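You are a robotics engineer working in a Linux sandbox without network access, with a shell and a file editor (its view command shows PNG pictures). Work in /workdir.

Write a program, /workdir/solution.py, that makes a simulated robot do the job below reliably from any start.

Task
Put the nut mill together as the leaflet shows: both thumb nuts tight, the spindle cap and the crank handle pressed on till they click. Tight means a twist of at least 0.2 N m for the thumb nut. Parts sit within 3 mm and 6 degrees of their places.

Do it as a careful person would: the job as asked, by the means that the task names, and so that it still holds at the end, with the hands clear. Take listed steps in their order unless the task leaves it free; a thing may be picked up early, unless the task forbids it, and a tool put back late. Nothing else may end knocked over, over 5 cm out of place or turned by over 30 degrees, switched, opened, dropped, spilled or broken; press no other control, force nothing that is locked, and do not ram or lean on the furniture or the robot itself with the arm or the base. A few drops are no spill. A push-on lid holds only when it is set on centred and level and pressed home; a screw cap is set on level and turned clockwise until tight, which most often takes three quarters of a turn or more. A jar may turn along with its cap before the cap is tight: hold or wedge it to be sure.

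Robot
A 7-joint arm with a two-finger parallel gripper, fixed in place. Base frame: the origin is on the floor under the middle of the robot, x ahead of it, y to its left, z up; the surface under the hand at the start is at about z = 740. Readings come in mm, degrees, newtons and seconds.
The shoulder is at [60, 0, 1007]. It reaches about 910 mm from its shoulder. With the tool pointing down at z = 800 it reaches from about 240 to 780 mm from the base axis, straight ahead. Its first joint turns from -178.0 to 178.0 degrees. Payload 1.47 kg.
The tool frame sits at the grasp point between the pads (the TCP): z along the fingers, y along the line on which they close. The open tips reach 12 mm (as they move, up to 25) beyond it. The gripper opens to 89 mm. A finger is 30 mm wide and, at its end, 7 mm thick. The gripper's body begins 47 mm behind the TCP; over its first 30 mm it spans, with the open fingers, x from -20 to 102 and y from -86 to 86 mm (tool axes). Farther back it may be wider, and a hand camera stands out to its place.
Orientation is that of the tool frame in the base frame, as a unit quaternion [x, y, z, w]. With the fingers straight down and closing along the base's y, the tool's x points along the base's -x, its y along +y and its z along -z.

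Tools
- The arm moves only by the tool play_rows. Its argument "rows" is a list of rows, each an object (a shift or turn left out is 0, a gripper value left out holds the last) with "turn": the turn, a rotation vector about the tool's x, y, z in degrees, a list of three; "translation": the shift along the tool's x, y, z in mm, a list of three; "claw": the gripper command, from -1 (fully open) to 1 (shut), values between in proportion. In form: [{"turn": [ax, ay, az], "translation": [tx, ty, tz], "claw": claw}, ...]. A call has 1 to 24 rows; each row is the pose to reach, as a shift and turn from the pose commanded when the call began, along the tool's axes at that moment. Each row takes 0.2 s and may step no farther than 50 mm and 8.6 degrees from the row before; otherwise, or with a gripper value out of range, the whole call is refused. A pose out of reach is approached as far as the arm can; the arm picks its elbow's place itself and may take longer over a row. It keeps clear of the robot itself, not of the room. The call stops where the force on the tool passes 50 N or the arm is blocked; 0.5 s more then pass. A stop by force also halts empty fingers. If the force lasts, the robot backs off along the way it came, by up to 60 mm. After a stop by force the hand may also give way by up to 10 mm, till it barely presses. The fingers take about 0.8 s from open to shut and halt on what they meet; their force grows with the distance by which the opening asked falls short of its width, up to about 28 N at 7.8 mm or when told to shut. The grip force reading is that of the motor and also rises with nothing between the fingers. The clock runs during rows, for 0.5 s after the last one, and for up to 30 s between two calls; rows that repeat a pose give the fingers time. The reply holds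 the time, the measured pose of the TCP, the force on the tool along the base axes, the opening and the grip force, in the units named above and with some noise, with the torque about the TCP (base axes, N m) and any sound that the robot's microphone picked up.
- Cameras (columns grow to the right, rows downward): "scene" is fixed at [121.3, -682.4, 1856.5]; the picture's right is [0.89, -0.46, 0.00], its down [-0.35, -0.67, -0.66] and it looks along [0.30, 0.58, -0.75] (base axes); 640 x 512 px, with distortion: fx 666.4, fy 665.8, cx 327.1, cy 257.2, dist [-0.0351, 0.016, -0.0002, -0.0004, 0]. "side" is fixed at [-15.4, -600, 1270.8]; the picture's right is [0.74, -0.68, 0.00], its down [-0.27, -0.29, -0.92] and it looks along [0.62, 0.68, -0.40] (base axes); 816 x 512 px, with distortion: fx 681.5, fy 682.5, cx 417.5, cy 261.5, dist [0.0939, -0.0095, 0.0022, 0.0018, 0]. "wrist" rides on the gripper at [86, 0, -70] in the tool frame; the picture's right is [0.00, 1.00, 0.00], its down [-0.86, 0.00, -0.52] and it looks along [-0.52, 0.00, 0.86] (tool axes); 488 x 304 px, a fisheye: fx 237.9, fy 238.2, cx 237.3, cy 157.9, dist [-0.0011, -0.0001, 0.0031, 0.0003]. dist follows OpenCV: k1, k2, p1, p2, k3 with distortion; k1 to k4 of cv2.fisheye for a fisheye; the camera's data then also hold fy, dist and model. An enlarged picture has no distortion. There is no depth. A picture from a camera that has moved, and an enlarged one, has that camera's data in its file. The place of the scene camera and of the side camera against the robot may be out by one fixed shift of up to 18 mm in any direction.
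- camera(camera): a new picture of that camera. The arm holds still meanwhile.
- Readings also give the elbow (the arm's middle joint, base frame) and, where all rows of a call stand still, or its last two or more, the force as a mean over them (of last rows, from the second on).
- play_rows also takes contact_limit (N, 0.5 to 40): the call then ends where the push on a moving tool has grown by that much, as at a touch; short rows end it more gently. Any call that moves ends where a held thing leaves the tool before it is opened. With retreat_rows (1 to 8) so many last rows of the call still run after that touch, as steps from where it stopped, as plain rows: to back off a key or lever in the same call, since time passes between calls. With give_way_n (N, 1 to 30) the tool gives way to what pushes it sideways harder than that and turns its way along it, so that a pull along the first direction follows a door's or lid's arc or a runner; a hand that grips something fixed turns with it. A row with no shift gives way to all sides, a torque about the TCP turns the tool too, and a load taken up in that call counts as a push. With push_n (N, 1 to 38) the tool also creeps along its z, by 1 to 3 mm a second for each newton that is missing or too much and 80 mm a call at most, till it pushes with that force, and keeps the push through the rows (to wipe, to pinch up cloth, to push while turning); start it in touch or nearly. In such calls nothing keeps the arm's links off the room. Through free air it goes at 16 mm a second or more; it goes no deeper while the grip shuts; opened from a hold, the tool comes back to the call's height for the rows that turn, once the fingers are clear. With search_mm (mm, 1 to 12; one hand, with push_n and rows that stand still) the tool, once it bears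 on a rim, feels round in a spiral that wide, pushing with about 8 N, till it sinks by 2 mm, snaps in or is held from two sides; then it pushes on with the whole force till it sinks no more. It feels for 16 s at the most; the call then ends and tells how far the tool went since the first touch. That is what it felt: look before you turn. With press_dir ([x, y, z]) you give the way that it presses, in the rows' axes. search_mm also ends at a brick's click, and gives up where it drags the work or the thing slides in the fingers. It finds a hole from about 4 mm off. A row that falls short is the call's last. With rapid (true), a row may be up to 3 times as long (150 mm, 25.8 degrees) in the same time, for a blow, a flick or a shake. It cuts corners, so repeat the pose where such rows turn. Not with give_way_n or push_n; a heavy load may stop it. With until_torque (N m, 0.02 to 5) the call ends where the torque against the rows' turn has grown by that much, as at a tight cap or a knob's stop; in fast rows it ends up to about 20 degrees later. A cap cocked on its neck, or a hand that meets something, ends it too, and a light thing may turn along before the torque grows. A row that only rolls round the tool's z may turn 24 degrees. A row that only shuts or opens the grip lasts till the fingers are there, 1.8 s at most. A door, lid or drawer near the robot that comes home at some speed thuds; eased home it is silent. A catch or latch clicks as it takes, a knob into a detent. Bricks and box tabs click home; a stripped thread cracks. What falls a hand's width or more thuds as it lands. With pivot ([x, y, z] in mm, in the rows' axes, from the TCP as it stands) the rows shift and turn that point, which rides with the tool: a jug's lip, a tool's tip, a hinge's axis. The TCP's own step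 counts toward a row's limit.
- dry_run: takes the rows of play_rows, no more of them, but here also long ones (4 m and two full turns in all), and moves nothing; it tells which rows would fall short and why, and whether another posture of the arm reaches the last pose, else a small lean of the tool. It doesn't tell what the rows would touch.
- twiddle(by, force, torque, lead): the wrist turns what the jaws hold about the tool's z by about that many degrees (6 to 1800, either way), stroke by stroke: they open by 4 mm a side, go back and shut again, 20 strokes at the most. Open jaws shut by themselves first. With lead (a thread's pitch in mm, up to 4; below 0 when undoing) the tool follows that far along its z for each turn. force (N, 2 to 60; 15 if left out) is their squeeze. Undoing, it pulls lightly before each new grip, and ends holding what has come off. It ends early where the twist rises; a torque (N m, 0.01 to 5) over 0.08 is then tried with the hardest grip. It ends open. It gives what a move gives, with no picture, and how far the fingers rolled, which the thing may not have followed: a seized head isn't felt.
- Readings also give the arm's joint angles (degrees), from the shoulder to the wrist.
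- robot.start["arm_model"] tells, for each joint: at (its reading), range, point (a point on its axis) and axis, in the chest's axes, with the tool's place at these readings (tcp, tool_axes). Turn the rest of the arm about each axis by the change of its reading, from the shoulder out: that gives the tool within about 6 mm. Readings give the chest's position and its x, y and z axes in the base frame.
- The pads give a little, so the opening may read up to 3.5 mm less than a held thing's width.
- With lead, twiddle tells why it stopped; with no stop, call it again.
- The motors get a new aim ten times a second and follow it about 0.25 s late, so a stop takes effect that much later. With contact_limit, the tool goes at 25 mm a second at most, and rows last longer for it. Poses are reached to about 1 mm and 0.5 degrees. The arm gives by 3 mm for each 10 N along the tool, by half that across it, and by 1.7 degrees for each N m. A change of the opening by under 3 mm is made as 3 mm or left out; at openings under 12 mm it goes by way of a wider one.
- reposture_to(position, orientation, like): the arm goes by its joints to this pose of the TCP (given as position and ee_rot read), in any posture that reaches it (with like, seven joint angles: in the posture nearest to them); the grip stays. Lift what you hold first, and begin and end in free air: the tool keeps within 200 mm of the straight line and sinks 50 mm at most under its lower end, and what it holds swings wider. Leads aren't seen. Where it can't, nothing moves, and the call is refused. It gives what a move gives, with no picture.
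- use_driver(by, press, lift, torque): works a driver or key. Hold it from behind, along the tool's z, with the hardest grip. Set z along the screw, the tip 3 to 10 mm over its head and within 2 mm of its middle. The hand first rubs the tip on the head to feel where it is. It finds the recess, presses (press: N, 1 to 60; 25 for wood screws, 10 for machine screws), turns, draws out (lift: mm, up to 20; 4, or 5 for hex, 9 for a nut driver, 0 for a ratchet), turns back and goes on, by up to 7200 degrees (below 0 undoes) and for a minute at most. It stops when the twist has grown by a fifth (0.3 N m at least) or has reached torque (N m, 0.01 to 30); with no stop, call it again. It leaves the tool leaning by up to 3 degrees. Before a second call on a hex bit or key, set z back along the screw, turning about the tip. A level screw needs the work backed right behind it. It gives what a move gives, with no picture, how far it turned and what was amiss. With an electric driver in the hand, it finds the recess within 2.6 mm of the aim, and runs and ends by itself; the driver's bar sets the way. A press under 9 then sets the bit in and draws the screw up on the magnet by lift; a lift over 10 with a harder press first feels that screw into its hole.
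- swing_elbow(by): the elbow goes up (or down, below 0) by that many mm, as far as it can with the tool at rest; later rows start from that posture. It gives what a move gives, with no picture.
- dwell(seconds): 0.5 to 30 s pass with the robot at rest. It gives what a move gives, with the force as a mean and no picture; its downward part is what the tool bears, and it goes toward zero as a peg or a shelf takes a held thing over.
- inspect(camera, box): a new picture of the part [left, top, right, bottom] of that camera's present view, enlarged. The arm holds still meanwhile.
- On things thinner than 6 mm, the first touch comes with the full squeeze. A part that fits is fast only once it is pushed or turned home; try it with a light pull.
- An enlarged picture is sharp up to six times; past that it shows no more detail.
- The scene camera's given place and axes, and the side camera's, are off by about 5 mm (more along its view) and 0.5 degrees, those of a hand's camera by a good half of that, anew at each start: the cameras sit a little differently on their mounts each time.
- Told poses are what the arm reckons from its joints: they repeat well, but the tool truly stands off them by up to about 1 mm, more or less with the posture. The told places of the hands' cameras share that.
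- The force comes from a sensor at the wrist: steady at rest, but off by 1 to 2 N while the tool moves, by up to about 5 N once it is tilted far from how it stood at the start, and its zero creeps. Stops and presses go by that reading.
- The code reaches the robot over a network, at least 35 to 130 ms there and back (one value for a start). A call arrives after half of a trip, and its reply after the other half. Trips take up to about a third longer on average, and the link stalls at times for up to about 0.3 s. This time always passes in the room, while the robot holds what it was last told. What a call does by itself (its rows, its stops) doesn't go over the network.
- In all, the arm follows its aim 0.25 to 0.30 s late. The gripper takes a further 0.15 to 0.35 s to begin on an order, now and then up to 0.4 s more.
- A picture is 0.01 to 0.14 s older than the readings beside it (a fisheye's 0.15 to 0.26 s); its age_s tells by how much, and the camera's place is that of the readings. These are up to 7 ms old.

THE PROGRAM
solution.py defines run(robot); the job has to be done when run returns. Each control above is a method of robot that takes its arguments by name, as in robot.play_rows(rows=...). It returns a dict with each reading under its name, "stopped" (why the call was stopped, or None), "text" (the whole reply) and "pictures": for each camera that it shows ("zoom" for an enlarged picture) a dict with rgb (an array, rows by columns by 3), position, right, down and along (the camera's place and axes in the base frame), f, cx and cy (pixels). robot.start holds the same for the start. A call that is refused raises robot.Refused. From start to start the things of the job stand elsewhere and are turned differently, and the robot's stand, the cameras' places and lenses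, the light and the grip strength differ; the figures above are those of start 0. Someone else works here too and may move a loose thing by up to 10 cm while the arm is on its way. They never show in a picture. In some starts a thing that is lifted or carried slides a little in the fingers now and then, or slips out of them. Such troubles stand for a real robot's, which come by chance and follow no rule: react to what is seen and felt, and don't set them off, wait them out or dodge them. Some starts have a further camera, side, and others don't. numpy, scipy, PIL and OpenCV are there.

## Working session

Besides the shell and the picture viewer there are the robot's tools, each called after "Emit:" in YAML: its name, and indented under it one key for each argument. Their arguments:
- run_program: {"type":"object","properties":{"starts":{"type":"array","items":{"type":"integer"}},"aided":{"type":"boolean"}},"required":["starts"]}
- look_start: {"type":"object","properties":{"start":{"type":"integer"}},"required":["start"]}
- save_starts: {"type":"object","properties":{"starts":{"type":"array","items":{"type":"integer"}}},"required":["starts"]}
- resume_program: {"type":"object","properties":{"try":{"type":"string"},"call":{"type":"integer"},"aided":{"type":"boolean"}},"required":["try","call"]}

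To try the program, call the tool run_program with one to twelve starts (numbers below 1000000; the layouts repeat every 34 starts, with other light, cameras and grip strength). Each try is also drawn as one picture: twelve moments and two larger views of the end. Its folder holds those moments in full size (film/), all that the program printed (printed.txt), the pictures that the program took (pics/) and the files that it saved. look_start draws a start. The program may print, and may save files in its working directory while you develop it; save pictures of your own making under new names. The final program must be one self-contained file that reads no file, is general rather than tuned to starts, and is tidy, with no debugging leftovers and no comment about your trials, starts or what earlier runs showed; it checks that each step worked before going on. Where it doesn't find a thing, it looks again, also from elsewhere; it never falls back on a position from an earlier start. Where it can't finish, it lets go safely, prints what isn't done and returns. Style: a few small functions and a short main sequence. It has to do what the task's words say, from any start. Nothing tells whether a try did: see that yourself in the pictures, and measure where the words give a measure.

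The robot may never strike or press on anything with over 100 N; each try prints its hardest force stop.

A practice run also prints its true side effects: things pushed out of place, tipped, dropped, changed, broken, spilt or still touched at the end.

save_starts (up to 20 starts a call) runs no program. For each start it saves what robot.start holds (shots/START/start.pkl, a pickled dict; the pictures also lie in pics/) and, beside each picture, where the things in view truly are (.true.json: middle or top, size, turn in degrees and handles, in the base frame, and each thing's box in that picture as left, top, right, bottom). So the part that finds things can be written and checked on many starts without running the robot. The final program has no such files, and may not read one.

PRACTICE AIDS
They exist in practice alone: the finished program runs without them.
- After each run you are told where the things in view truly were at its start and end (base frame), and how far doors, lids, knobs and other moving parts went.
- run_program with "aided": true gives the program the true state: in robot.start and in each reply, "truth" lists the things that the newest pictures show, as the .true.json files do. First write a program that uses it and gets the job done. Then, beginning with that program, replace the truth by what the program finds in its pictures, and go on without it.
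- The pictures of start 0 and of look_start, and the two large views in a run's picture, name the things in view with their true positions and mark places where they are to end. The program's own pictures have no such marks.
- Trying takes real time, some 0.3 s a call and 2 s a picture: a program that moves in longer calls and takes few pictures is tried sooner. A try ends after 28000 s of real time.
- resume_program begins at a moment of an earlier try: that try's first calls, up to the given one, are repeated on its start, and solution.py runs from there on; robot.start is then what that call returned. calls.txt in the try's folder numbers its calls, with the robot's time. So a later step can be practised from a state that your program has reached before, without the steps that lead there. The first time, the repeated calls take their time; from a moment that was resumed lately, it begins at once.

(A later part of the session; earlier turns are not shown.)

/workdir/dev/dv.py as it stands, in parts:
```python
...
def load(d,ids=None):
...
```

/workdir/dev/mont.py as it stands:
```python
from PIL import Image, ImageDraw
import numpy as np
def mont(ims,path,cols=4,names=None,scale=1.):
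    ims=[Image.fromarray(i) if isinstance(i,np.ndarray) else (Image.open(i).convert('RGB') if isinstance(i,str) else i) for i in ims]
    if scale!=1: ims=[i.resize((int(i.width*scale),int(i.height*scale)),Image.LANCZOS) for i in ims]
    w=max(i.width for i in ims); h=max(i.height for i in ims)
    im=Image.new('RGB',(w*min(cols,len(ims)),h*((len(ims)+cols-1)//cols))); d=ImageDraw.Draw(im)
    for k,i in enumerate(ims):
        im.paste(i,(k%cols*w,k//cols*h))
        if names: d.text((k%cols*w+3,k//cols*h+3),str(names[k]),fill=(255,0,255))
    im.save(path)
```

```bash
cd /workdir; cat src/e_find.py src/f_plan.py; cat dev/dv.py dev/build.sh dev/sub.py
```

```text
# ---------------------------------------------------------------- finding the parts

CELL = 2.0
# Brightness, redness and blueness against the table, as logarithms; the most telling shapes come first.
COLOURS = {
    "base": (-0.5, -0.22, -0.1), "cup": (-0.41, 0.19, -0.24), "deck": (-0.32, -0.22, -0.1),
    "hopper": (-1.0, 0.44, -0.28), "bridge": (-0.4, -0.23, -0.12), "red ring": (-0.7, 0.8, -0.04),
    "nut": (-0.25, 0.23, -0.8), "collar": (-0.3, -0.35, 0.37), "burr ring": (-0.22, 0, 0),
    "stand": (-0.24, 0.02, 0), "sleeve": (-0.83, 0, 0), "auger": (0.13, 0.02, -0.03), "crank": (-0.57, 0, 0.04),
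    "handle": (-0.48, 0.22, -0.15), "cap": (-0.72, 0, 0),
}


class Chart:
    """Picture edges gathered on level planes. Only edges that really lie in a plane add up on it."""

    def __init__(self, views):
        self.views = views
        self.cells = np.stack(np.meshgrid(np.arange(180, 980, CELL), np.arange(-700, 700, CELL)), -1)
        self.plane = functools.lru_cache(14)(self.gather)

    def gather(self, z):
        points = np.dstack([self.cells, np.full(self.cells.shape[:2], TABLE + z)])
        total, count = np.zeros(self.cells.shape, np.float32), np.zeros(self.cells.shape[:2], np.float32)
        for view in self.views:
            rows, columns = np.nonzero(view.inside(view.pixels(points[::8, ::8])))
            if len(rows):
                part = tuple(slice(max(8 * k.min() - 8, 0), 8 * k.max() + 8) for k in (rows, columns))
                pixels = view.pixels(cv2.resize(points[part], None, fx=2, fy=2))
                field = edge_field(sample(view.image, pixels), 0.9) * view.inside(pixels)[..., None]
                total[part] += cv2.resize(field, None, fx=0.5, fy=0.5, interpolation=cv2.INTER_AREA)
                count[part] += view.inside(pixels[::2, ::2])
        return np.pad(total / np.maximum(count, 1)[..., None], ((128, 128), (128, 128), (0, 0))).transpose(2, 0, 1).copy()

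    def match(self, rows):
        height, width = self.cells.shape[:2]
        score = np.zeros((height, width), np.float32)
        for x, y, z, tx, ty, _ in rows:
            i, j = round(y / CELL) + 128, round(x / CELL) + 128
            field = self.plane(2 * round(z / 2))[:, i:i + height, j:j + width]
            score += cv2.addWeighted(field[0], ty * ty - tx * tx, field[1], -2 * tx * ty, 0)
        return score / len(rows)

    def candidates(self, model, yaws, count):
        """The poses, turned about the vertical and shifted, at which the model's level edges are met best."""
        rest = inv(flat(*model.place[:2], TABLE, yaw_of(model.pose))) @ model.pose
        eye = apply(inv(rest), 1e4 * UP)
        rows = model.shape.outline(eye)
        rows = rows[~model.shape.hides(rows[:, :3], eye, -0.25)]
        rows = np.c_[apply(rest, rows[:, :3]), rows[:, 3:] @ rest[:3, :3].T]
        rows = rows[(abs(rows[:, 5]) < 0.3) & ((rows[:, 2] > 3) | (model.kind == "cap"))]
        rows = rows[::len(rows) // 90 + 1]
        best, turn = np.full(self.cells.shape[:2], -1.0), np.zeros(self.cells.shape[:2])
        for yaw in yaws:
            score = self.match(apply(flat(yaw=yaw), rows.reshape(-1, 2, 3)).reshape(-1, 6))
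            turn[score > best], best = yaw, np.maximum(best, score)
        if model.kind == "leaflet":
            best[norm(self.cells) < 550] = -1
        for _ in range(count):
            peak = np.unravel_index(best.argmax(), best.shape)
            yield Thing(model.kind, flat(*self.cells[peak], TABLE, turn[peak]) @ rest, model.shape)
            best[norm(self.cells - self.cells[peak]) < 14] = -1


def showing(thing, views):
    return [view for view in views if view.inside(view.pixels(thing.place + min(thing.shape.top, 40) / 2 * UP))]


def colour_gap(thing, views):
    """By how much the colour of the thing's lower part is wrong for its kind."""
    skin = apply(thing.pose, thing.shape.skin)
    skin = skin[skin[:, 2] < TABLE + 65]
    middle, tints = (skin.min(0) + skin.max(0)) / 2, []
    around = middle + (skin - middle) * (1 + 24 / norm(skin - middle)[:, None])
    around[:, 2] = TABLE
    for view in views:
        own, table = (np.median(sample(view.image, view.pixels(p)), 0) for p in (middle + 0.8 * (skin - middle), around))
        red, green, blue = own - table
        tints.append((green, red - green, blue - green))
    known = np.array(COLOURS[thing.kind])
    gap = np.median(tints, 0) - known
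    return max(0, abs(gap[0]) - 0.25) / 2 + max(0, norm(gap[1:]) - 0.06 - 0.25 * norm(known[1:]))


def overlaps(thing, other):
    def core_in(a, b):
        core = 0.6 * a.shape.skin + 0.4 * a.shape.skin.mean(0)
        return b.shape.distance(apply(inv(b.pose) @ a.pose, core)).min() < 0

    return norm(thing.place - other.place) < 300 and (core_in(thing, other) or core_in(other, thing))


def turn_to_knob(cup, views):
    """A cup looks the same from both ends but for its knob."""
    poses = [cup.pose, cup.pose @ flat(yaw=180)]
    knobs = [Thing("knob", pose @ frame((0, -46, 24), (90, 0, 0))) for pose in poses]
    body = Thing("cup", cup.pose, Shape().box((-40, 40), (-45, 45), (0, 48)))
    scores = [snap(knob, views, shift_grid(1, 1), [body]) for knob in knobs]
    log("knob", np.array(scores))  # dev
    cup.pose = poses[np.argmax(scores)]


def find(chart, model, known):
    """The thing in the chart that is most like the model and clear of the known things, or None."""
    turned = model.kind in SYMMETRY
    best, most = None, 0.36
    scores = []  # dev
    for thing in chart.candidates(model, np.arange(0, SYMMETRY.get(model.kind, 1), 4), 4 if turned else 16):
        views = showing(thing, chart.views)
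        if views and not any(overlaps(thing, other) for other in known):
            score = snap(thing, views, shift_grid(4, 1, range(-2, 3) if turned else [0]), known) - colour_gap(thing, views)
            scores.append(score)  # dev
            if score > most:
                best, most = thing, score
    log("find", model.kind, np.sort(scores)[::-1][:3], best and best.place, best and round(yaw_of(best.pose)))  # dev
    if best and best.kind == "cup":
        turn_to_knob(best, showing(best, chart.views))
    return best


def find_leaflet(chart):
    """Its ruled lines give its plane; sliding it along them gives its ends."""
    leaflet = next(chart.candidates(Thing("leaflet", flat(z=TABLE)), np.arange(-160, -40, 1.5), 1))
    snap(leaflet, chart.views, shift_grid(4, 1, (-1, -0.5, 0, 0.5, 1)))
    for _ in range(2):
        score = snap(leaflet, chart.views, np.array([flat(x) for x in range(-250, 251)]))
    log("leaflet", float(score), leaflet.place, yaw_of(leaflet.pose))  # dev
    return [leaflet] if score > 0.3 else []


def calibrate(base, around, views):
    """Fits the camera mount and the base. In views from all around, the mount's error averages out."""
    sightings = [Thing("base", base.pose) for _ in around]
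    for sighting, view in zip(sightings, around):
        snap(sighting, [view], shift_grid(24, 1.5, (-3, 0, 3)), blur=2)
    base.pose = flat(*np.mean([s.place for s in sightings], 0), yaw_of(base.pose))
    around[0].mount[:3, 3] += np.mean([(base.place - s.place) @ v.tool[:3, :3] for s, v in zip(sightings, around)], 0)
    snap(base, around, shift_grid(2, 1, np.arange(-4, 4.1)))
    return refine([base], around + showing(base, views), reaches=(3, 3, 2, 2, 1.2, 1.2, 0.8, 0.5, 0.5), calibrate=True)


# ---------------------------------------------------------------- choosing grips

# A hold: the part's width there, the finger tips' height, its place on the part, the step between headings.
Hold = collections.namedtuple("Hold", "width low x y turn", defaults=(0, 0, 15))
HOLDS = {
    "cup": [Hold(4, 36.5, 0, -44, 180), Hold(4, 30, 0, 44, 180)], "deck": [Hold(54, 8)], "burr ring": [Hold(44, 17)],
    "spindle": [Hold(10, 104)], "auger": [Hold(20, 17)], "sleeve": [Hold(19, 52)], "hopper": [Hold(76, 40)],
    "bridge": [Hold(28, 1.5, x, 0, 180) for x in (0, -48, 48, -56, 56)], "nut": [Hold(27, 2)], "collar": [Hold(24, 2)],
    "red ring": [Hold(36, 1.5)], "crank": [Hold(21, 2, turn=180), Hold(13, 1.5, 32, 0, 180), Hold(21, 8)],
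    "cap": [Hold(22, 2)], "handle": [Hold(27, 12)],
}
Grip = collections.namedtuple("Grip", "cost width tool goal")
LEANS = (0, 8, 15, 22, 30, 38)
SHOULDER = np.array([60.0, 0.0, 1007.0])


def grip_pose(hold, heading, lean):
    """The tool's pose in the part's frame. A leaning finger holds the part near its lower corner."""
    inset = min(9, 25 * np.sin(np.radians(lean)))
    rise = (15 - inset) * np.sin(np.radians(lean))
    return hand_pose((hold.x, hold.y, hold.low + rise), heading, lean) @ frame((inset, 0, -tip_reach(hold.width)))


def open_for(width):
    return int(np.clip(width + 12, 20, 89))


def stretch(tool):
    """By how many mm the pose lies beyond the arm's easy reach."""
    flange = tool[:3, 3] - 247 * tool[:3, 2]
    outward = np.r_[flange[:2] - SHOULDER[:2], 0]
    outward -= tool[:3, 2] * (outward @ tool[:3, 2])
    return norm(flange - 76 * outward / norm(outward) - SHOULDER) - 640


def raised(tool, rise):
    """The pose lifted, and drawn in where the arm does not reach so high."""
    lifted = above(tool, rise)
    while stretch(lifted) > 0:
        lifted = frame(apply(flat(yaw=bearing(tool[:3, 3])), (-2, 0, 0))) @ lifted
    return lifted


def clearance(tool, opening, obstacles):
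    """The least room between the hand and the obstacles on its way down to the pose."""
    hand, room = gripper_shape(opening), 30.0
    near = [t for t in obstacles if t.kind == "leaflet" or norm(t.place[:2] - tool[:2, 3]) < 230]
    skin = np.concatenate([apply(t.pose, t.shape.skin) for t in near] + [np.zeros((1, 3))])
    for rise in (0, 12, 25, 45, 70, 100, 140):
        pose = raised(tool, rise)
        close = skin[(skin[:, 2] > pose[2, 3] - 55) & (norm(skin[:, :2] - pose[:2, 3]) < 150)]
        if len(close):
            room = min(room, hand.distance(apply(inv(pose), close)).min())
        for thing in near:
            if thing.kind == "leaflet":
                room = min(room, thing.shape.distance(apply(inv(thing.pose) @ pose, hand.skin)).min() - 4)
    return room


def pose_cost(tool, opening, obstacles):
    roll = abs(polar(tool)[3])
    if stretch(tool) > 0 or roll > 162:
        return np.inf
    room = clearance(tool, opening, obstacles)
    return np.inf if room < 1 else roll / 180 + 20 / room + max(0, stretch(tool) + 15) / 10


def plan_grip(part, goals, obstacles, leans=LEANS):
    """The best grip that suits both where the part is and one of the goal poses, or None."""
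    best = Grip(40, None, None, None)
    for (rank, hold), lean in itertools.product(enumerate(HOLDS[part.kind]), leans):
        handicap, opening = 3 * rank ** 0.5 + lean / 4, open_for(hold.width)
        if handicap + 1 > best.cost:
            continue
        tools = [grip_pose(hold, heading, lean) for heading in range(0, 360, hold.turn)]
        costs = [handicap + pose_cost(part.pose @ tool, opening, obstacles) for tool in tools]
        for k in np.argsort(costs)[:None if part.kind in SYMMETRY else 1]:
            for goal in goals if costs[k] + 0.6 < best.cost else ():
                cost = costs[k] + pose_cost(goal @ tools[k], opening, obstacles)
                if cost < best.cost:
                    best = Grip(cost, hold.width, tools[k], goal)
    return best if best.width else None


def turns_of(kind, pose):
    """The poses in which the part sits the same."""
    return [pose @ flat(yaw=yaw) for yaw in range(0, 360, SYMMETRY.get(kind, 15))]


def free_places(part, obstacles, area):
    """For each way that the part may be turned, the roomiest place for it within the area."""
    cells = np.stack(np.meshgrid(np.arange(200, 900, 5.0), np.arange(-650, 650, 5.0)), -1)
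    room = 18 - (cells @ area.equations[:, :2].T + area.equations[:, 2]).max(-1)
    for thing, z in itertools.product(obstacles, (3, 45)):
        points = np.c_[cells.reshape(-1, 2), np.full(room.size, TABLE + z)]
        room = np.minimum(room, thing.shape.distance(apply(inv(thing.pose), points)).reshape(room.shape))
    places = []
    for yaw in range(0, min(360, 2 * SYMMETRY.get(part.kind, 15)), 30):
        outline = (apply(flat(yaw=yaw), part.shape.skin)[:, :2] / 5 + 20).round().astype(np.int32)
        free = cv2.erode(room.astype(np.float32), cv2.fillConvexPoly(np.zeros((41, 41), np.uint8), cv2.convexHull(outline), 1))
        worth = np.minimum(free, 40) - 0.2 * np.maximum(abs(norm(cells) - 550) - 120, 0) - 0.01 * norm(cells - part.place[:2])
        spot = np.unravel_index(np.where(free > 6, worth, -np.inf).argmax(), free.shape)
        if free[spot] > 6:
            places += turns_of(part.kind, flat(*cells[spot], TABLE, yaw)) if part.kind not in SYMMETRY else [flat(*cells[spot], TABLE, yaw)]
    return places


import sys,pickle,glob,json; sys.path.insert(0,'/workdir/dev')
from mont import *
import numpy as np
np.set_printoptions(precision=2, suppress=True, linewidth=200)
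for f in sorted(glob.glob('/workdir/src/[a-y]_*.py')): exec(compile(open(f).read(),f,'exec'))
NAMES={'nut mill base':'base','meal cup':'cup','mill deck':'deck','burr ring':'burr ring','burr spindle':'spindle','feed auger':'auger','copper hopper':'hopper','spacer sleeve':'sleeve','mill bridge':'bridge','blue thrust collar':'collar','red setting ring':'red ring','mill crank':'crank','thumb nut':'nut','spindle cap':'cap','handle':'handle'}
def from_truth(t):
    k=NAMES[t['name']]; off={'cup':(0,11,0),'crank':(-32.75,0,0)}.get(k,(0,0,0))
    return Thing(k,flat(t['centre'][0],t['centre'][1],t['foot_top_z'][0],t['yaw'])@frame(off))
def read_pose(r):
    T=np.eye(4); T[:3,:3]=Rotation.from_quat(r['ee_rot']).as_matrix(); T[:3,3]=r['position']; return T
def overlay(view,things,others=(),up=2):
    im=np.clip(np.exp(view.image)-20,0,255).astype(np.uint8); im=cv2.resize(im,None,fx=up,fy=up,interpolation=cv2.INTER_CUBIC)
    for t in things:
        rows=view.edges(t,others)
        if len(rows):
            for u,v in (view.pixels(apply(t.pose,rows[:,:3]))+0.5)*up-0.5: cv2.circle(im,(int(round(u)),int(round(v))),1,(255,0,255),-1)
    return im
def residuals(things,views,others=(),reach=0.6,show=True):
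    import collections
    D=collections.defaultdict(list)
    for v in views:
        for t in things:
            rows=v.edges(t,others); tags=v.tags
            if len(rows)<4: continue
            px,n=v.normals(t.pose,rows); g,w=v.gaps(px,n,max(reach*v.scale(t.place),1.5))
            def sl(d): return ((v.pixels(apply(t.pose,rows[:,:3]+0.1*d))-px)*n).sum(1)*10
            out=np.zeros((len(rows),3))
            for i,(r,tag) in enumerate(zip(rows,tags)):
                if tag[0]=='circle': out[i,:2]=r[:2]-tag[3:5]
                elif tag[0]=='cone': out[i,:2]=r[:2]-tag[1:3]
                elif abs(r[5])>.5: out[i,0]=np.sign(r[0])
                else:
                    out[i,:2]=np.abs([r[4],r[3]])*np.sign(r[:2])
            out/=norm(out)[:,None]+1e-9
            a,b=sl(out),sl(np.array([0,0,1.]))
            for i,tag in enumerate(tags): D[(t.kind,tag)].append((a[i],b[i],g[i],w[i],v.scale(t.place)))
    for k,l in D.items():
        a,b,g,w,s=np.array(l).T; A=np.c_[a,b]/s[:,None]; g=g/s; x=np.zeros(2)
        for it in range(8):
            W=w/(1+((g-A@x)/(0.5 if it<2 else 0.15))**2); x=np.linalg.solve(A.T@(A*W[:,None])+np.diag([.02,.05]),A.T@(g*W))
        if len(l)>=10: print(k,'n',len(l),'w %.2f'%w.mean(),'dr %.2f dz %.2f'%tuple(x),'mad %.2f'%np.median(abs(g-A@x)))
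def truth(n):
    seen={}
    for f in glob.glob(f'/workdir/shots/{n%34}/pics/*.true.json'):
        for t in json.load(open(f))['things']: seen[(t['name'],tuple(t['centre']))]=t
    return [from_truth(t) for t in seen.values()]
def load(d,ids=None):
    import re
    n=int(re.search(r'start(\d+)',d).group(1))
    s=pickle.load(open(f'/workdir/shots/{n}/start.pkl','rb'))
    told=inv(read_pose(s))@camera_pose(s['pictures']['wrist']); mount=told.copy(); V=[]
    for k,f in enumerate(sorted(glob.glob(d+'/pics/*zoom.png'))):
        if ids is not None and k not in ids: V.append(None); continue
        p=json.load(open(f[:-3]+'json')); p['rgb']=np.array(Image.open(f).convert('RGB'))
        V.append(View(p,camera_pose(p)@inv(told),mount,89))
    return n,told,mount,V
def calib(b,V,T=()):
    for v in V: pass
    snap(b,V,shift_grid(6,1,(-2,0,2)),T,blur=2)
    return refine([b],V,T,calibrate=True,reaches=(6,5,4,3,2,2,1.2,1.2,.8,.5,.5))

def load2(d):
    told,S=pickle.load(open(d+'/shots.pkl','rb')); mount=told.copy(); V=[]
    for f,(pose,op) in zip(sorted(glob.glob(d+'/pics/*zoom.png')),S):
        p=json.load(open(f[:-3]+'json')); p['rgb']=np.array(Image.open(f).convert('RGB'))
        V.append(View(p,pose,mount,op))
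    return told,mount,V
def load3(d):
    S,M=pickle.load(open(d+'/meas.pkl','rb')); Z=sorted(glob.glob(d+'/pics/*zoom.png')); Z=Z[len(Z)-len(S):]
    def view(k,mount=None):
        p=json.load(open(Z[k][:-3]+'json')); p['rgb']=np.array(Image.open(Z[k]).convert('RGB'))
        return View(p,S[k][0],(M[-1]['mount'] if mount is None else mount).copy(),S[k][1])
    return view,M
def mill_at(step,pose):
    sh=base_shape()
    for s in STEPS[:step]: sh.add(SHAPES[s.kind],flat(s.x,0,s.z))
    return Thing('base',pose,sh)
def others_of(m): return [mill_at(m['step'],p) if k=='base' else Thing(k,p) for k,p in m['others']]
def log(*a): pass
def state(f):
    _,k,d,ts,pts,rest=pickle.load(open(f,'rb')); T=[]
    for kind,p,sd in ts:
        t=Thing(kind,p)
        if sd: t.shape=Shape(); t.shape.__dict__.update(sd)
        T.append(t)
    return T,ConvexHull(pts),d
#!/bin/bash
# build.sh main.py -> solution.py
cd /workdir; cat src/[a-y]_*.py "$@" > solution.py
def sub(f,*pairs):
    s=open(f).read()
    for a,b in pairs:
        assert a in s,(f,a)
        s=s.replace(a,b)
    open(f,'w').write(s)
```

```bash
cd /workdir; for k in 1 2 6 9; do echo "#### $k"; grep "SEAT\|MISHAP\|pressed\|UNTWIST\|regrip\|FAILED\|DONE" runs/015_start$k/log.txt | cut -c1-220; done
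```

```text
#### 1
[91] SEAT cup 0.86 0.41 [ 0.   -1.59  0.26] TRUE [-0.3 -0.4 12. ] tilt 0 yaw 0.0
[92] regrip deck 5.84 [ 17.88 826.27 773.75   4.11  15.  ] [ 16.94 669.44 773.75  -1.94  15.  ]
[139] SEAT deck 0.71 0.45 [ 0.4  -0.4  -0.17] TRUE [-1.   0.3 66. ] tilt 0 yaw -179.0
[167] SEAT burr ring 0.83 0.42 [-0.51  0.1  -0.27] TRUE [-0.  0. 72.] tilt 0 yaw -161.0
[195] SEAT spindle 0.61 0.39 [0.47 0.05 0.09] TRUE [-0.  0. 68.] tilt 0 yaw 169.0
[224] SEAT auger 0.70 0.53 [ 0.53  0.06 -0.13] TRUE [ -0.   0. 101.] tilt 0 yaw 169.0
[253] SEAT sleeve 0.70 0.46 [ 0.57  0.46 -0.18] TRUE [-50.3  -0.3  72. ] tilt 0 yaw -144.0
[282] SEAT sleeve 0.76 0.32 [-0.46  0.84 -0.22] TRUE [50.3  0.3 72. ] tilt 0 yaw 96.0
[310] SEAT hopper 0.83 0.55 [-0.55  0.46 -0.58] TRUE [-0.  0. 87.] tilt 0 yaw 154.0
[338] SEAT bridge 0.75 0.70 [ 0.07  0.36 -0.12] TRUE [ -0.   0. 146.] tilt 0 yaw 0.0
[368] SEAT nut 0.77 0.37 [0.5  0.52 0.31] TRUE [-50.3  -0.3 154. ] tilt 0 yaw 172.0
[398] SEAT nut 0.80 0.76 [-0.45  0.44 -0.11] TRUE [ 50.3   0.3 154. ] tilt 0 yaw 67.0
[427] SEAT collar 0.76 0.31 [ 0.5   0.18 -0.28] TRUE [ -1.2  -0.7 154. ] tilt 0 yaw 107.0
[456] SEAT red ring 0.79 0.46 [ 0.55 -0.02 -0.14] TRUE [ -1.2  -0.7 166. ] tilt 0 yaw 83.0
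[486] SEAT crank 0.61 0.48 [-0.46 -0.47  0.44] TRUE [ -0.2   0.5 173. ] tilt 3 yaw 0.0
[511]    pressed -9.57  dict_keys(['stopped', 'text', 't', 'position', 'ee_rot', 'contact_force', 'mean force', 'torque', 'gripper_width', 'gripper_force', 'joint angles', 'elbow', "joints allow a turn about the tool's z
[516] SEAT cap 0.57 0.57 [-0.5  -0.13  1.91] TRUE [ -1.2  -0.7 195. ] tilt 0 yaw 65.0
[542]    pressed -0.39  dict_keys(['stopped', 'text', 't', 'position', 'ee_rot', 'contact_force', 'mean force', 'torque', 'gripper_width', 'gripper_force', 'joint angles', 'elbow', "joints allow a turn about the tool's z
[547] SEAT handle 0.36 0.30 [ 0.5  -0.04 -0.51] 
[548] DONE
#### 2
[91] SEAT cup 0.80 0.50 [ 1.58 -1.96  0.82] TRUE [ 0.4  0.  12. ] tilt 0 yaw 0.0
[119] SEAT deck 0.68 0.54 [ 0.07 -0.09  0.52] TRUE [ 1.  0. 66.] tilt 0 yaw -180.0
[147] SEAT burr ring 0.85 0.33 [ 0.14 -0.13  0.05] TRUE [ 1.  1. 72.] tilt 0 yaw -85.0
[175] SEAT spindle 0.58 0.35 [-0.02  0.09  0.3 ] TRUE [ 1.  1. 68.] tilt 0 yaw -107.0
[204] SEAT auger 0.72 0.46 [ 0.51 -0.59 -1.05] TRUE [  1.   1. 101.] tilt 0 yaw 104.0
[233] SEAT sleeve 0.83 0.74 [-0.56 -0.11  1.1 ] TRUE [-50.    0.3  72. ] tilt 0 yaw -55.0
[262] SEAT sleeve 0.72 0.37 [-0.01  0.05 -0.22] TRUE [51.   0.8 72. ] tilt 0 yaw -152.0
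[290] SEAT hopper 0.85 0.42 [0.55 0.54 0.29] TRUE [ 0.9  2.  87. ] tilt 0 yaw 25.0
[304] MISHAP the bridge is not seen in the fingers True hand at [-57.05   0.61 270.3 ] TRUE [-24.1   1.2 144. ] tilt 56 yaw -180.0
[304] FAILED the bridge is not seen in the fingers
#### 6
[90] SEAT cup 0.77 0.43 [-2.12 -1.94 -0.25] TRUE [-0.6 -0.2 12. ] tilt 0 yaw 0.0
[118] SEAT deck 0.69 0.43 [-0.19 -0.59 -0.11] TRUE [ 0.9  1.1 66. ] tilt 0 yaw 1.0
[124] MISHAP the burr ring has moved False hand at [120.22 119.97  77.6 ] TRUE [145.5  70.3   0. ] tilt 0 yaw -161.0
[165] SEAT burr ring 0.79 0.38 [-0.57  0.01 -0.02] TRUE [-0.  0. 72.] tilt 0 yaw -78.0
[193] SEAT spindle 0.58 0.32 [ 0.52 -0.04 -0.45] TRUE [ 0.9  1.1 68. ] tilt 0 yaw -52.0
[222] SEAT auger 0.77 0.63 [ 0.02  0.49 -0.22] TRUE [ -0.   0. 101.] tilt 0 yaw -130.0
[234] MISHAP the part has slipped out of the fingers False hand at [ 32.03 106.9  284.4 ] TRUE [ 32.4 105.7   0. ] tilt 0 yaw 25.0
[276] SEAT sleeve 0.70 0.43 [ 0.54 -0.05 -0.41] TRUE [-50.5   0.9  72. ] tilt 0 yaw 78.0
[305] SEAT sleeve 0.77 0.54 [-0.45 -0.07 -0.37] TRUE [49.4  0.  72. ] tilt 0 yaw 123.0
[333] SEAT hopper 0.86 0.48 [ 0.01  0.75 -0.08] TRUE [-1.  -0.1 87. ] tilt 0 yaw -13.0
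[345] MISHAP the part has slipped out of the fingers False hand at [-104.93  153.6    85.8 ] TRUE [-107.6  154.     0. ] tilt 0 yaw 28.0
[387] SEAT bridge 0.82 0.80 [-0.05  0.01 -0.3 ] TRUE [ -0.   0. 146.] tilt 0 yaw -180.0
[417] SEAT nut 0.80 0.26 [ 0.11 -0.58 -0.34] TRUE [-50.5   0.9 154. ] tilt 0 yaw -139.0
[449] SEAT nut 0.75 0.14 [-0.56 -0.61 -1.03] TRUE [ 49.4   0.  154. ] tilt 0 yaw 151.0
[478] SEAT collar 0.81 0.83 [-0.54 -0.35  0.02] TRUE [  1.    0.1 154. ] tilt 0 yaw -14.0
[507] SEAT red ring 0.81 0.53 [-0.62 -0.62  0.2 ] TRUE [ -0.1   1.  166. ] tilt 0 yaw 6.0
[536] SEAT crank 0.36 0.28 [ 0.5   0.47 -0.02] TRUE [  1.5   0.7 173. ] tilt 4 yaw -1.0
[561]    pressed 0.89  dict_keys(['stopped', 'text', 't', 'position', 'ee_rot', 'contact_force', 'mean force', 'torque', 'gripper_width', 'gripper_force', 'joint angles', 'elbow', "joints allow a turn about the tool's z 
[566] SEAT cap 0.78 0.63 [-0.57 -0.68  1.52] TRUE [  0.9   1.1 194. ] tilt 0 yaw 87.0
[593]    pressed -4.40  dict_keys(['stopped', 'text', 't', 'position', 'ee_rot', 'contact_force', 'mean force', 'torque', 'gripper_width', 'gripper_force', 'joint angles', 'elbow', "joints allow a turn about the tool's z
[598] SEAT handle 0.54 0.13 [ 0.57  0.57 -1.81] 
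[599] DONE
#### 9
[90] SEAT cup 0.88 0.46 [-2.05 -2.08  0.28] TRUE [ 0.8 -1.  12. ] tilt 0 yaw 0.0
[91] regrip deck 5.24 [ 26.28 807.74 773.75  15.8   15.  ] [ 27.58 756.29 773.75 -12.58  15.  ]
[138] SEAT deck 0.66 0.36 [ 0.3   0.04 -0.16] TRUE [ 1. -0. 66.] tilt 0 yaw 1.0
[166] SEAT burr ring 0.81 0.40 [-0.08  0.48 -0.2 ] TRUE [ 1. -0. 72.] tilt 0 yaw -48.0
[194] SEAT spindle 0.61 0.45 [ 0.49 -0.    0.22] TRUE [ 1. -0. 68.] tilt 0 yaw -18.0
[223] SEAT auger 0.73 0.41 [ 0.54 -0.55 -1.49] TRUE [  1.  -0. 101.] tilt 0 yaw 1.0
[252] SEAT sleeve 0.70 0.42 [ 0.52 -0.11 -0.05] TRUE [-50.   -0.1  72. ] tilt 0 yaw 94.0
[281] SEAT sleeve 0.77 0.42 [ 0.53  0.53 -0.23] TRUE [50.   1.1 72. ] tilt 0 yaw 46.0
[309] SEAT hopper 0.83 0.50 [-0.14  0.58 -0.15] TRUE [ 1. -1. 87.] tilt 0 yaw -107.0
[337] SEAT bridge 0.78 0.74 [ 0.04  0.1  -0.39] TRUE [  1.  -0. 146.] tilt 0 yaw 0.0
[369] SEAT nut 0.75 0.03 [-0.55  0.56 -1.93] TRUE [-50.   -0.1 154. ] tilt 0 yaw 62.0
[401] SEAT nut 0.66 0.03 [-0.55  0.56 -2.42] TRUE [ 50.    0.1 154. ] tilt 0 yaw 176.0
[430] SEAT collar 0.77 0.55 [-0.49 -0.48  0.15] TRUE [  1.   1. 154.] tilt 0 yaw -90.0
[459] SEAT red ring 0.80 0.49 [ 0.45 -0.4   0.11] TRUE [  0.   0. 166.] tilt 0 yaw 128.0
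[497] SEAT crank 0.39 0.33 [ 0.57 -0.5   0.02] TRUE [  2.3  -0.2 173. ] tilt 4 yaw 1.0
[520]    pressed 1.35  dict_keys(['stopped', 'text', 't', 'position', 'ee_rot', 'contact_force', 'mean force', 'torque', 'gripper_width', 'gripper_force', 'joint angles', 'elbow', "joints allow a turn about the tool's z 
[525] SEAT cap 0.75 0.74 [-0.48 -0.53  0.87] TRUE [  1.   1. 194.] tilt 0 yaw 71.0
[549]    pressed -10.02  dict_keys(['stopped', 'text', 't', 'position', 'ee_rot', 'contact_force', 'mean force', 'torque', 'gripper_width', 'gripper_force', 'joint angles', 'elbow', "joints allow a turn about the tool's 
[554] SEAT handle -0.02 0.05 [-0.    0.   13.23] 
[555] DONE
```

```bash
cd /workdir; for k in 1 9; do echo "#### $k"; awk '/=== step 13/,0' runs/015_start$k/log.txt | cut -c1-260; done; ls runs/015_start9 | head -20;  ls runs/015_start9/film
```

```text
#### 1
[457] === step 13 t 1087.80
[457] plan crank 10.60 [ -8.96 500.18 766.92 -52.77  -0.  ] [ 12.81 439.68 943.92  94.74  -0.  ]
[459]    see crank 0.52 0.59 d [0.28 1.81 0.01] turn [-0.   -0.    0.64] err [-0.7 -0.4 -0. ] t0
[461]    see crank 0.55 0.66 d [-0.63 -0.82 -0.  ] turn [ 0.    0.   -0.18] err [-0.2  0.5  0. ] t0
[464]       feel False left [ 0.33 -0.09  0.78] f [-0.32 -0.53  0.63] 24.80
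[465]    see crank 0.61 0.73 d [-0.7   0.08 -0.  ] turn [-0.   -0.    0.18] err [-0.6  1.1  0. ] t0
[466]    grasped 14.00 [-0.26 -0.61  0.69]
[470]    see crank 0.48 0.65 d [ 0.01 -0.38 -0.01] turn [-0.09 -0.08 -0.16] err [-0.7  0.3  0.2] t0
[470]    see crank 0.66 0.74 d [ 3.45 -0.4  -2.01] turn [-0.11 -2.76 -0.32] err [-1.7  3.6  2.2] t0
[471]    see base 0.72 0.83 d [ 2.36 -1.26  0.01] turn [ 0.    0.   -0.32] err [-1.5  0.9  0. ] t0
[473]    see base 0.73 0.81 d [ 0.39  0.08 -0.02] turn [ 0.    0.   -0.15] err [-1.6  1.3  0. ] t0
[474]    see spindle tip 0.00 0.00 d [0. 0. 0.] turn [0. 0. 0.] 
[475]    see crank 0.64 0.75 d [ 0.03 -0.01  0.01] turn [-0.    0.05 -0.01] err [-1.7  3.   5.8] t3
[475]    see crank 0.64 0.79 d [ 0.94 -0.   -0.59] turn [-0.02 -0.27  0.02] err [-2.   3.9  6.3] t3
[478]       feel False left [0.41 0.42 0.24] f [-0.15 -0.39 -0.02] 14.00
[480]       feel False left [0.31 0.42 0.44] f [-0.15 -0.41 -0.11] 14.00
[482]       feel False left [0.21 0.82 3.24] f [-0.39 -0.02  5.43] 14.00
[482]    lowered to 1.80
[485]    see crank 0.61 0.81 d [-0.48  0.47 -0.41] turn [0.01 0.04 0.1 ] err [-0.5  1.3  4.4] t3
[485]    see crank 0.48 0.58 d [-0.16  0.05 -3.48] turn [ 0.   -0.   -0.35] err [-1.1  1.6  7.5] t3
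[486] SEAT crank 0.61 0.48 [-0.46 -0.47  0.44] TRUE [ -0.2   0.5 173. ] tilt 3 yaw 0.0
[487] === step 14 t 1135.10
[487] plan cap 3.75 [ -1.69 566.37 767.48   1.69   0.  ] [  9.02 441.91 959.48  -6.93  -0.  ]
[489]    see cap 0.64 0.89 d [-0.89  0.2   0.  ] turn [ 0.  0. -0.] err [0.2 0.1 0. ] t0
[491]    see cap 0.76 0.95 d [ 0.03 -0.12 -0.  ] turn [-0.  0.  0.] err [0.3 0.2 0. ] t0
[494]       feel False left [ 0.14 -0.33  0.52] f [-0.1  -0.41  0.45] 34.50
[495]    see cap 0.73 0.94 d [-0.65 -0.25  0.  ] turn [ 0.  0. -0.] err [-0.4  0.5  0. ] t0
[496]    grasped 21.60 [-0.2  -0.48  0.84]
[499]    see cap 0.45 0.45 d [ 0.03 -0.03 13.49] turn [ 0.03  0.01 -0.  ] err [ -0.3   0.5 -14.2] t0
[499]    see cap 0.39 0.45 d [-2.69  0.03 19.65] turn [ 0.11 -5.44  0.01] err [ -3.    0.4 -20.3] t0
[500]    see base 0.63 0.77 d [ 2.03  1.16 -0.01] turn [ 0.   -0.    0.31] err [0.5 0.2 0. ] t0
[502]    see base 0.62 0.75 d [0.19 0.06 0.  ] turn [ 0.   -0.    0.13] err [0.7 0.1 0. ] t0
[503]    see spindle tip 0.39 0.83 d [0.06 0.61 0.01] turn [-0. -0. -0.] 
[504]    see cap 0.45 0.49 d [-0.    0.12 -0.01] turn [-0.03  0.01  0.  ] err [ -0.2   0.6 -13.3] t1
[504]    see cap 0.51 0.53 d [-1.86  0.    0.13] turn [ 0.03  4.81 -0.  ] err [ -2.1   0.6 -13.4] t1
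[507]       feel False left [0.24 0.37 0.43] f [-0.22 -0.39  0.49] 21.60
[509]       feel False left [0.14 0.57 0.63] f [-0.07 -0.49  0.32] 21.60
[509]    lowered to -0.87
[511]       feel False left [0.14 0.27 0.43] f [-0.24 -0.47  1.14] 21.60
[511]    pressed -9.57  dict_keys(['stopped', 'text', 't', 'position', 'ee_rot', 'contact_force', 'mean force', 'torque', 'gripper_width', 'gripper_force', 'joint angles', 'elbow', "joints allow a turn about the tool's z of", 'chest position', 'chest axes', 't
[515]    see cap 0.57 0.91 d [-0.5   0.15 -1.91] turn [0.02 0.01 0.  ] err [-0.8  1.  -1.1] t0
[515]    see cap 0.57 0.95 d [ 0.04  0.19 -2.87] turn [0.02 0.02 0.  ] err [-0.2  1.  -0.1] t0
[516] SEAT cap 0.57 0.57 [-0.5  -0.13  1.91] TRUE [ -1.2  -0.7 195. ] tilt 0 yaw 65.0
[517] === step 15 t 1179.00
[517] plan handle 2.24 [  1.49 684.3  777.35  -1.49   0.  ] [ 17.64 438.86 961.35  -0.11  -0.  ]
[519]    see handle 0.66 0.57 d [-0.5  -0.32 -0.  ] turn [-0.  0.  0.] 
[521]    see handle 0.66 0.56 d [0.13 0.23 0.  ] turn [ 0.  0. -0.] 
[524]       feel False left [ 0.11 -0.57  0.55] f [-0.01 -0.38  0.5 ] 38.70
[525]    see handle 0.68 0.58 d [ 0.05  0.06 -0.  ] turn [-0.  0.  0.] 
[526]    grasped 26.40 [ 0.07 -0.35  0.67]
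[529]    see handle 0.44 0.67 d [-0.08 -0.21 -0.34] turn [-0.1   0.28  0.  ] 
[529]    see handle 0.47 0.78 d [ 0.01 -0.16 -1.27] turn [-0.18  1.8   0.  ] 
[530]    see base 0.61 0.71 d [ 0.06 -0.28 -0.  ] turn [ 0.   -0.   -0.07] err [0.7 0.4 0. ] t0
[532]    see base 0.60 0.73 d [ 0.36 -0.01  0.  ] turn [ 0.  -0.  -0.1] err [1.  0.5 0. ] t0
[533]    see pin tip 0.10 0.67 d [2.89 2.75 0.03] turn [-0. -0.  0.] 
[534]    see handle 0.44 0.73 d [-0.08  0.05 -0.17] turn [-0.22  0.27  0.  ] 
[534]    see handle 0.46 0.77 d [ 0.13  0.1  -0.9 ] turn [-0.13  1.38  0.  ] 
[537]       feel False left [0.4  1.16 2.01] f [-0.29  0.49  3.37] 26.40
[539]       feel True left [-0.6   1.16 16.31] f [-0.11  0.58  2.94] 26.40
[539]    lowered to 21.81
[542]       feel False left [1.9  1.26 9.61] f [-0.52  2.02 16.84] 26.40
[542]    pressed -0.39  dict_keys(['stopped', 'text', 't', 'position', 'ee_rot', 'contact_force', 'mean force', 'torque', 'gripper_width', 'gripper_force', 'joint angles', 'elbow', "joints allow a turn about the tool's z of", 'chest position', 'chest axes', 't
[546]    see handle 0.36 0.32 d [0.5  0.04 0.52] turn [ 0.03  0.01 -0.  ] 
[546]    see handle 0.30 0.31 d [ 0.03  0.09 -3.83] turn [ 0.04 -0.   -0.  ] 
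[547] SEAT handle 0.36 0.30 [ 0.5  -0.04 -0.51] 
[548] DONE
#### 9
[460] === step 13 t 1005.40
[460] plan crank 7.57 [ 19.52 437.09 773.49  39.15   0.  ] [ 14.89 598.01 950.49 -13.3   -0.  ]
[462]    see crank 0.51 0.61 d [ 0.51  0.58 -0.  ] turn [0.   0.   0.85] err [1.8 0.3 0. ] t0
[464]    see crank 0.57 0.62 d [-0.78 -0.58 -0.  ] turn [-0.    0.    0.25] err [ 0.9 -0.1  0. ] t0
[467]       feel False left [0.36 0.1  0.21] f [ 0.23 -0.04  0.12] 32.80
[468]    see crank 0.54 0.65 d [-0.35 -0.07 -0.  ] turn [-0.    0.    0.12] err [ 0.7 -0.3 -0. ] t0
[469]    grasped 20.90 [0.06 0.07 0.31]
[472]    see crank 0.49 0.66 d [0.02 0.57 0.12] turn [ 0.05  0.13 -0.01] err [ 0.1  0.6 -0.4] t0
[472]    see crank 0.52 0.69 d [-1.85  0.08  2.78] turn [ 1.69  0.29 -0.44] err [-1.7  1.  -3.1] t0
[473]    see base 0.73 0.86 d [-0.19  0.94  0.01] turn [-0.    0.   -0.35] err [ 0.8 -0.3  0. ] t0
[475]    see base 0.74 0.81 d [0.27 0.15 0.  ] turn [-0.    0.    0.01] err [ 1.  -0.4  0. ] t0
[476]    see spindle tip 0.56 0.94 d [0.33 0.63 0.  ] turn [ 0. -0.  0.] 
[477]    see crank 0.48 0.70 d [ 0.    0.21 -0.08] turn [-0.01  0.13  0.05] err [-0.   0.4 -0.9] t0
[477]    see crank 0.53 0.67 d [-1.76 -0.15  2.91] turn [ 2.28  0.17 -0.61] err [-1.8  0.7 -3.9] t0
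[480]       feel True left [-0.17  0.1   3.37] f [-0.08  0.04 -0.68] 20.90
[480]    lowered to 20.36
[482]       feel False left [0.1  0.   0.06] f [ 0.48  0.08 -0.92] 20.90
[484]    see base 0.73 0.79 d [-0.15  0.14  0.  ] turn [-0.    0.    0.01] err [ 0.9 -0.6  0. ] t0
[485]    see spindle tip 0.55 0.95 d [0.14 0.24 0.  ] turn [ 0. -0.  0.] 
[486]    see crank 0.47 0.69 d [ 0.02  0.07 -0.03] turn [ 0.   -0.07  0.05] err [-0.4  0.3 -0.5] t0
[486]    see crank 0.53 0.67 d [-1.69 -0.35  2.85] turn [ 2.2   0.15 -0.74] err [-2.1  0.6 -3.4] t0
[489]       feel False left [-0.01  0.61  0.8 ] f [ 0.17  0.09 -0.56] 20.90
[491]       feel False left [0.09 0.11 0.2 ] f [ 0.09  0.11 -0.71] 20.90
[493]       feel False left [-0.11  0.11  1.1 ] f [ 0.18  0.23 -0.23] 20.90
[493]    lowered to -0.40
[496]    see crank 0.39 0.42 d [-0.5   0.57 -0.01] turn [-0.    0.02 -0.22] err [0.5 1.1 4. ] t4
[496]    see crank 0.33 0.32 d [ 0.02  0.11 -2.69] turn [-0.01  0.01 -0.3 ] err [1.  1.7 6.7] t4
[497] SEAT crank 0.39 0.33 [ 0.57 -0.5   0.02] TRUE [  2.3  -0.2 173. ] tilt 4 yaw 1.0
[498] === step 14 t 1058.30
[498] plan cap 3.74 [  8.83 391.01 767.48   6.17   0.  ] [ 14.78 597.64 959.48   1.49  -0.  ]
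[500]    see cap 0.76 0.86 d [0.05 0.28 0.  ] turn [-0.  0. -0.] err [ 1.5 -0.3  0. ] t0
[502]    see cap 0.83 0.96 d [-0.38  0.14  0.  ] turn [-0.  0.  0.] err [ 1.2 -0.5  0. ] t0
[505]       feel False left [ 0.33 -1.    1.02] f [0.35 0.13 0.22] 32.40
[506]    see cap 0.78 0.96 d [-0.07 -0.15 -0.  ] turn [-0.  0. -0.] err [ 1.1 -0.4  0. ] t0
[507]    grasped 22.00 [0.4  0.26 0.25]
[510]    see cap 0.69 0.98 d [-0.01  0.91  0.07] turn [-0.01  0.02 -0.  ] err [ 0.5 -0.2 -0. ] t1
[510]    see cap 0.70 0.98 d [-0.54  0.89  0.49] turn [-0.15  0.56  0.  ] err [ 0.  -0.3 -0.5] t1
[511]    see base 0.64 0.79 d [ 0.35 -0.16 -0.  ] turn [-0.    0.   -0.01] err [ 1.2 -0.3  0. ] t0
[513]    see base 0.64 0.77 d [ 0.02 -0.08 -0.  ] turn [-0.    0.    0.01] err [ 1.2 -0.2  0. ] t0
[514]    see spindle tip 0.30 0.84 d [-0.16  1.04  0.02] turn [-0. -0.  0.] 
[515]    see cap 0.68 0.98 d [-0.01  0.05 -0.  ] turn [-0.04  0.01  0.  ] err [ 0.3 -0.3  0.3] t1
[515]    see cap 0.68 0.98 d [-0.59  0.03  0.48] turn [-0.21  0.54  0.  ] err [-0.2 -0.5 -0.2] t1
[518]       feel True left [-0.4   0.05  3.55] f [0.18 0.28 0.02] 22.00
[518]    lowered to 5.56
[519]       > ['heard: snap'] [-4.2 -1.5 15.7] 22.00
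[520]       feel False left [ 0.5   0.35 11.35] f [-4.16 -1.45 15.75] 22.00
[520]    pressed 1.35  dict_keys(['stopped', 'text', 't', 'position', 'ee_rot', 'contact_force', 'mean force', 'torque', 'gripper_width', 'gripper_force', 'joint angles', 'elbow', "joints allow a turn about the tool's z of", 'chest position', 'chest axes', 'tr
[524]    see cap 0.75 0.95 d [-0.6   0.39 -0.87] turn [0.01 0.02 0.  ] err [-0.3  0.2 -1.1] t0
[524]    see cap 0.74 0.95 d [ 0.03  0.24 -1.77] turn [ 0.03  0.02 -0.  ] err [ 0.2  0.6 -0.2] t0
[525] SEAT cap 0.75 0.74 [-0.48 -0.53  0.87] TRUE [  1.   1. 194.] tilt 0 yaw 71.0
[526] === step 15 t 1099.70
[526] plan handle 3.01 [ 24.44 684.6  777.35  35.56   0.  ] [  8.32 585.83 961.35  -7.06  -0.  ]
[528]    see handle 0.72 0.52 d [ 0.67 -0.11  0.  ] turn [-0. -0.  0.] 
[530]    see handle 0.72 0.61 d [ 0.59 -0.09  0.  ] turn [-0.  0.  0.] 
[533]       feel False left [-0.09  0.11  0.55] f [0.12 0.07 0.04] 38.90
[534]    see handle 0.61 0.65 d [ 0.19 -0.16  0.  ] turn [-0. -0.  0.] 
[535]    grasped 27.70 [0.08 0.08 0.14]
[538]    see handle 0.54 0.63 d [-0.02  0.68 -0.17] turn [-0.19 -0.14  0.  ] 
[538]    see handle 0.56 0.77 d [-0.56  0.7  -1.1 ] turn [-2.01  1.06  0.  ] 
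[539]    see base 0.64 0.79 d [-0.04  0.59 -0.  ] turn [-0.   -0.    0.06] err [ 1.1 -0.8  0. ] t0
[541]    see base 0.63 0.75 d [ 0.03  0.15 -0.  ] turn [-0. -0. -0.] err [ 1.2 -1.   0. ] t0
[542]    see pin tip 0.35 0.60 d [ 2.3  -2.74  0.04] turn [ 0. -0. -0.] 
[543]    see handle 0.54 0.64 d [-0.03  0.05 -0.02] turn [-0.08  0.05  0.  ] 
[543]    see handle 0.56 0.77 d [-0.56  0.03 -0.89] turn [-1.84  1.17 -0.  ] 
[546]       feel True left [ 0.1  -0.14  2.88] f [ 0.11 -0.35  1.25] 27.70
[546]    lowered to 22.88
[549]       feel False left [-0.2   0.46 -0.02] f [ 0.48 -0.04 -0.2 ] 27.40
[549]    pressed -10.02  dict_keys(['stopped', 'text', 't', 'position', 'ee_rot', 'contact_force', 'mean force', 'torque', 'gripper_width', 'gripper_force', 'joint angles', 'elbow', "joints allow a turn about the tool's z of", 'chest position', 'chest axes', '
[551]       > ['heard: thud'] [ 0.38 -0.12 -0.18] 38.50
[553]    see handle -0.02 0.04 d [-0.18  0.68 -0.02] turn [ 0. -0. -0.] 
[553]    see handle 0.05 0.06 d [  0.08  -0.13 -13.23] turn [-0. -0. -0.] 
[554] SEAT handle -0.02 0.05 [-0.    0.   13.23] 
[555] DONE
calls.txt
film
film.png
log.txt
meas.pkl
o062_cup.png
o064_cup.png
o068_cup.png
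o072_cup.png
o073_base.png
o075_base.png
o076_cup.png
o089_cup.png
o093_deck.png
o095_deck.png
o099_deck.png
o103_deck.png
o105_deck.png
o113_deck.png
o115_deck.png
00_0s.png
01_37s.png
02_113s.png
03_156s.png
04_221s.png
05_298s.png
06_390s.png
07_512s.png
08_757s.png
09_915s.png
10_1056s.png
11_1146s.png
```

```bash
cd /workdir; ls pics start0 start0/pics shots/0 shots/0/pics; python3 -c "
import json
d=json.load(open('shots/0/pics/000_scene.true.json'))
for t in d['things']: print(t)
print({k:v for k,v in d.items() if k!='things'})
" | cut -c1-420
```

```text
pics:
m1.png
m2.png

shots/0:
pics
start.pkl

shots/0/pics:
000_scene.json
000_scene.png
000_scene.true.json
000_side.json
000_side.png
000_side.true.json
000_wrist.json
000_wrist.png
000_wrist.true.json

start0:
pics

start0/pics:
000_scene.json
000_scene.png
000_side.json
000_side.png
000_wrist.json
000_wrist.png
{'name': 'nut mill base', 'centre': [516.0, 129.0, 825.0], 'size': [132.0, 132.0, 170.0], 'yaw': -91.0, 'tilt': 0, 'foot_top_z': [740.0, 910.0], 'box': [287, 210, 369, 315]}
{'name': 'meal cup', 'centre': [450.0, 320.0, 764.0], 'size': [80.0, 114.0, 48.0], 'yaw': -72.0, 'tilt': 0, 'foot_top_z': [740.0, 788.0], 'box': [239, 200, 294, 251]}
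{'name': 'mill deck', 'centre': [675.0, 301.0, 750.0], 'size': [116.0, 104.0, 21.0], 'yaw': -90.0, 'tilt': 0, 'foot_top_z': [740.0, 761.0], 'box': [325, 185, 385, 231]}
{'name': 'burr ring', 'centre': [389.0, 82.0, 754.0], 'size': [44.0, 44.0, 28.0], 'yaw': -139.0, 'tilt': 0, 'foot_top_z': [740.0, 768.0], 'box': [271, 303, 294, 328]}
{'name': 'burr spindle', 'centre': [718.0, 194.0, 813.0], 'size': [29.0, 29.0, 132.0], 'yaw': -88.0, 'tilt': 0, 'foot_top_z': [747.0, 879.0], 'box': [387, 186, 400, 231]}
{'name': 'feed auger', 'centre': [547.0, -166.0, 756.0], 'size': [19.0, 19.0, 32.0], 'yaw': -84.0, 'tilt': 0, 'foot_top_z': [740.0, 772.0], 'box': [407, 370, 419, 388]}
{'name': 'copper hopper', 'centre': [736.0, -177.0, 766.0], 'size': [76.0, 76.0, 52.0], 'yaw': -127.0, 'tilt': 0, 'foot_top_z': [740.0, 792.0], 'box': [480, 319, 521, 361]}
{'name': 'spacer sleeve', 'centre': [658.0, -84.0, 777.0], 'size': [19.0, 18.0, 74.0], 'yaw': -66.0, 'tilt': 0, 'foot_top_z': [740.0, 814.0], 'box': [433, 305, 447, 334]}
{'name': 'spacer sleeve', 'centre': [726.0, -26.0, 777.0], 'size': [19.0, 18.0, 74.0], 'yaw': -116.0, 'tilt': 0, 'foot_top_z': [740.0, 814.0], 'box': [445, 272, 459, 301]}
{'name': 'mill bridge', 'centre': [673.0, 80.0, 744.0], 'size': [128.0, 28.0, 8.0], 'yaw': -85.0, 'tilt': 0, 'foot_top_z': [740.0, 748.0], 'box': [380, 249, 425, 295]}
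{'name': 'blue thrust collar', 'centre': [452.0, -71.0, 746.0], 'size': [24.0, 24.0, 12.0], 'yaw': 178.0, 'tilt': 0, 'foot_top_z': [740.0, 752.0], 'box': [339, 356, 351, 370]}
{'name': 'red setting ring', 'centre': [602.0, -61.0, 745.0], 'size': [36.0, 36.0, 11.0], 'yaw': 143.0, 'tilt': 0, 'foot_top_z': [740.0, 751.0], 'box': [400, 322, 417, 340]}
{'name': 'mill crank', 'centre': [530.0, -25.0, 756.0], 'size': [86.0, 21.0, 33.0], 'yaw': 83.0, 'tilt': 0, 'foot_top_z': [740.0, 773.0], 'box': [357, 310, 380, 350]}
{'name': 'thumb nut', 'centre': [424.0, -23.0, 747.0], 'size': [27.0, 26.0, 14.0], 'yaw': 171.0, 'tilt': 0, 'foot_top_z': [740.0, 754.0], 'box': [314, 342, 328, 357]}
{'name': 'thumb nut', 'centre': [385.0, 150.0, 747.0], 'size': [27.0, 26.0, 14.0], 'yaw': 12.0, 'tilt': 0, 'foot_top_z': [740.0, 754.0], 'box': [260, 288, 274, 301]}
{'name': 'spindle cap', 'centre': [673.0, -25.0, 749.0], 'size': [22.0, 22.0, 18.0], 'yaw': 26.0, 'tilt': 0, 'foot_top_z': [740.0, 758.0], 'box': [423, 298, 435, 310]}
{'time_s': 0.0}
```

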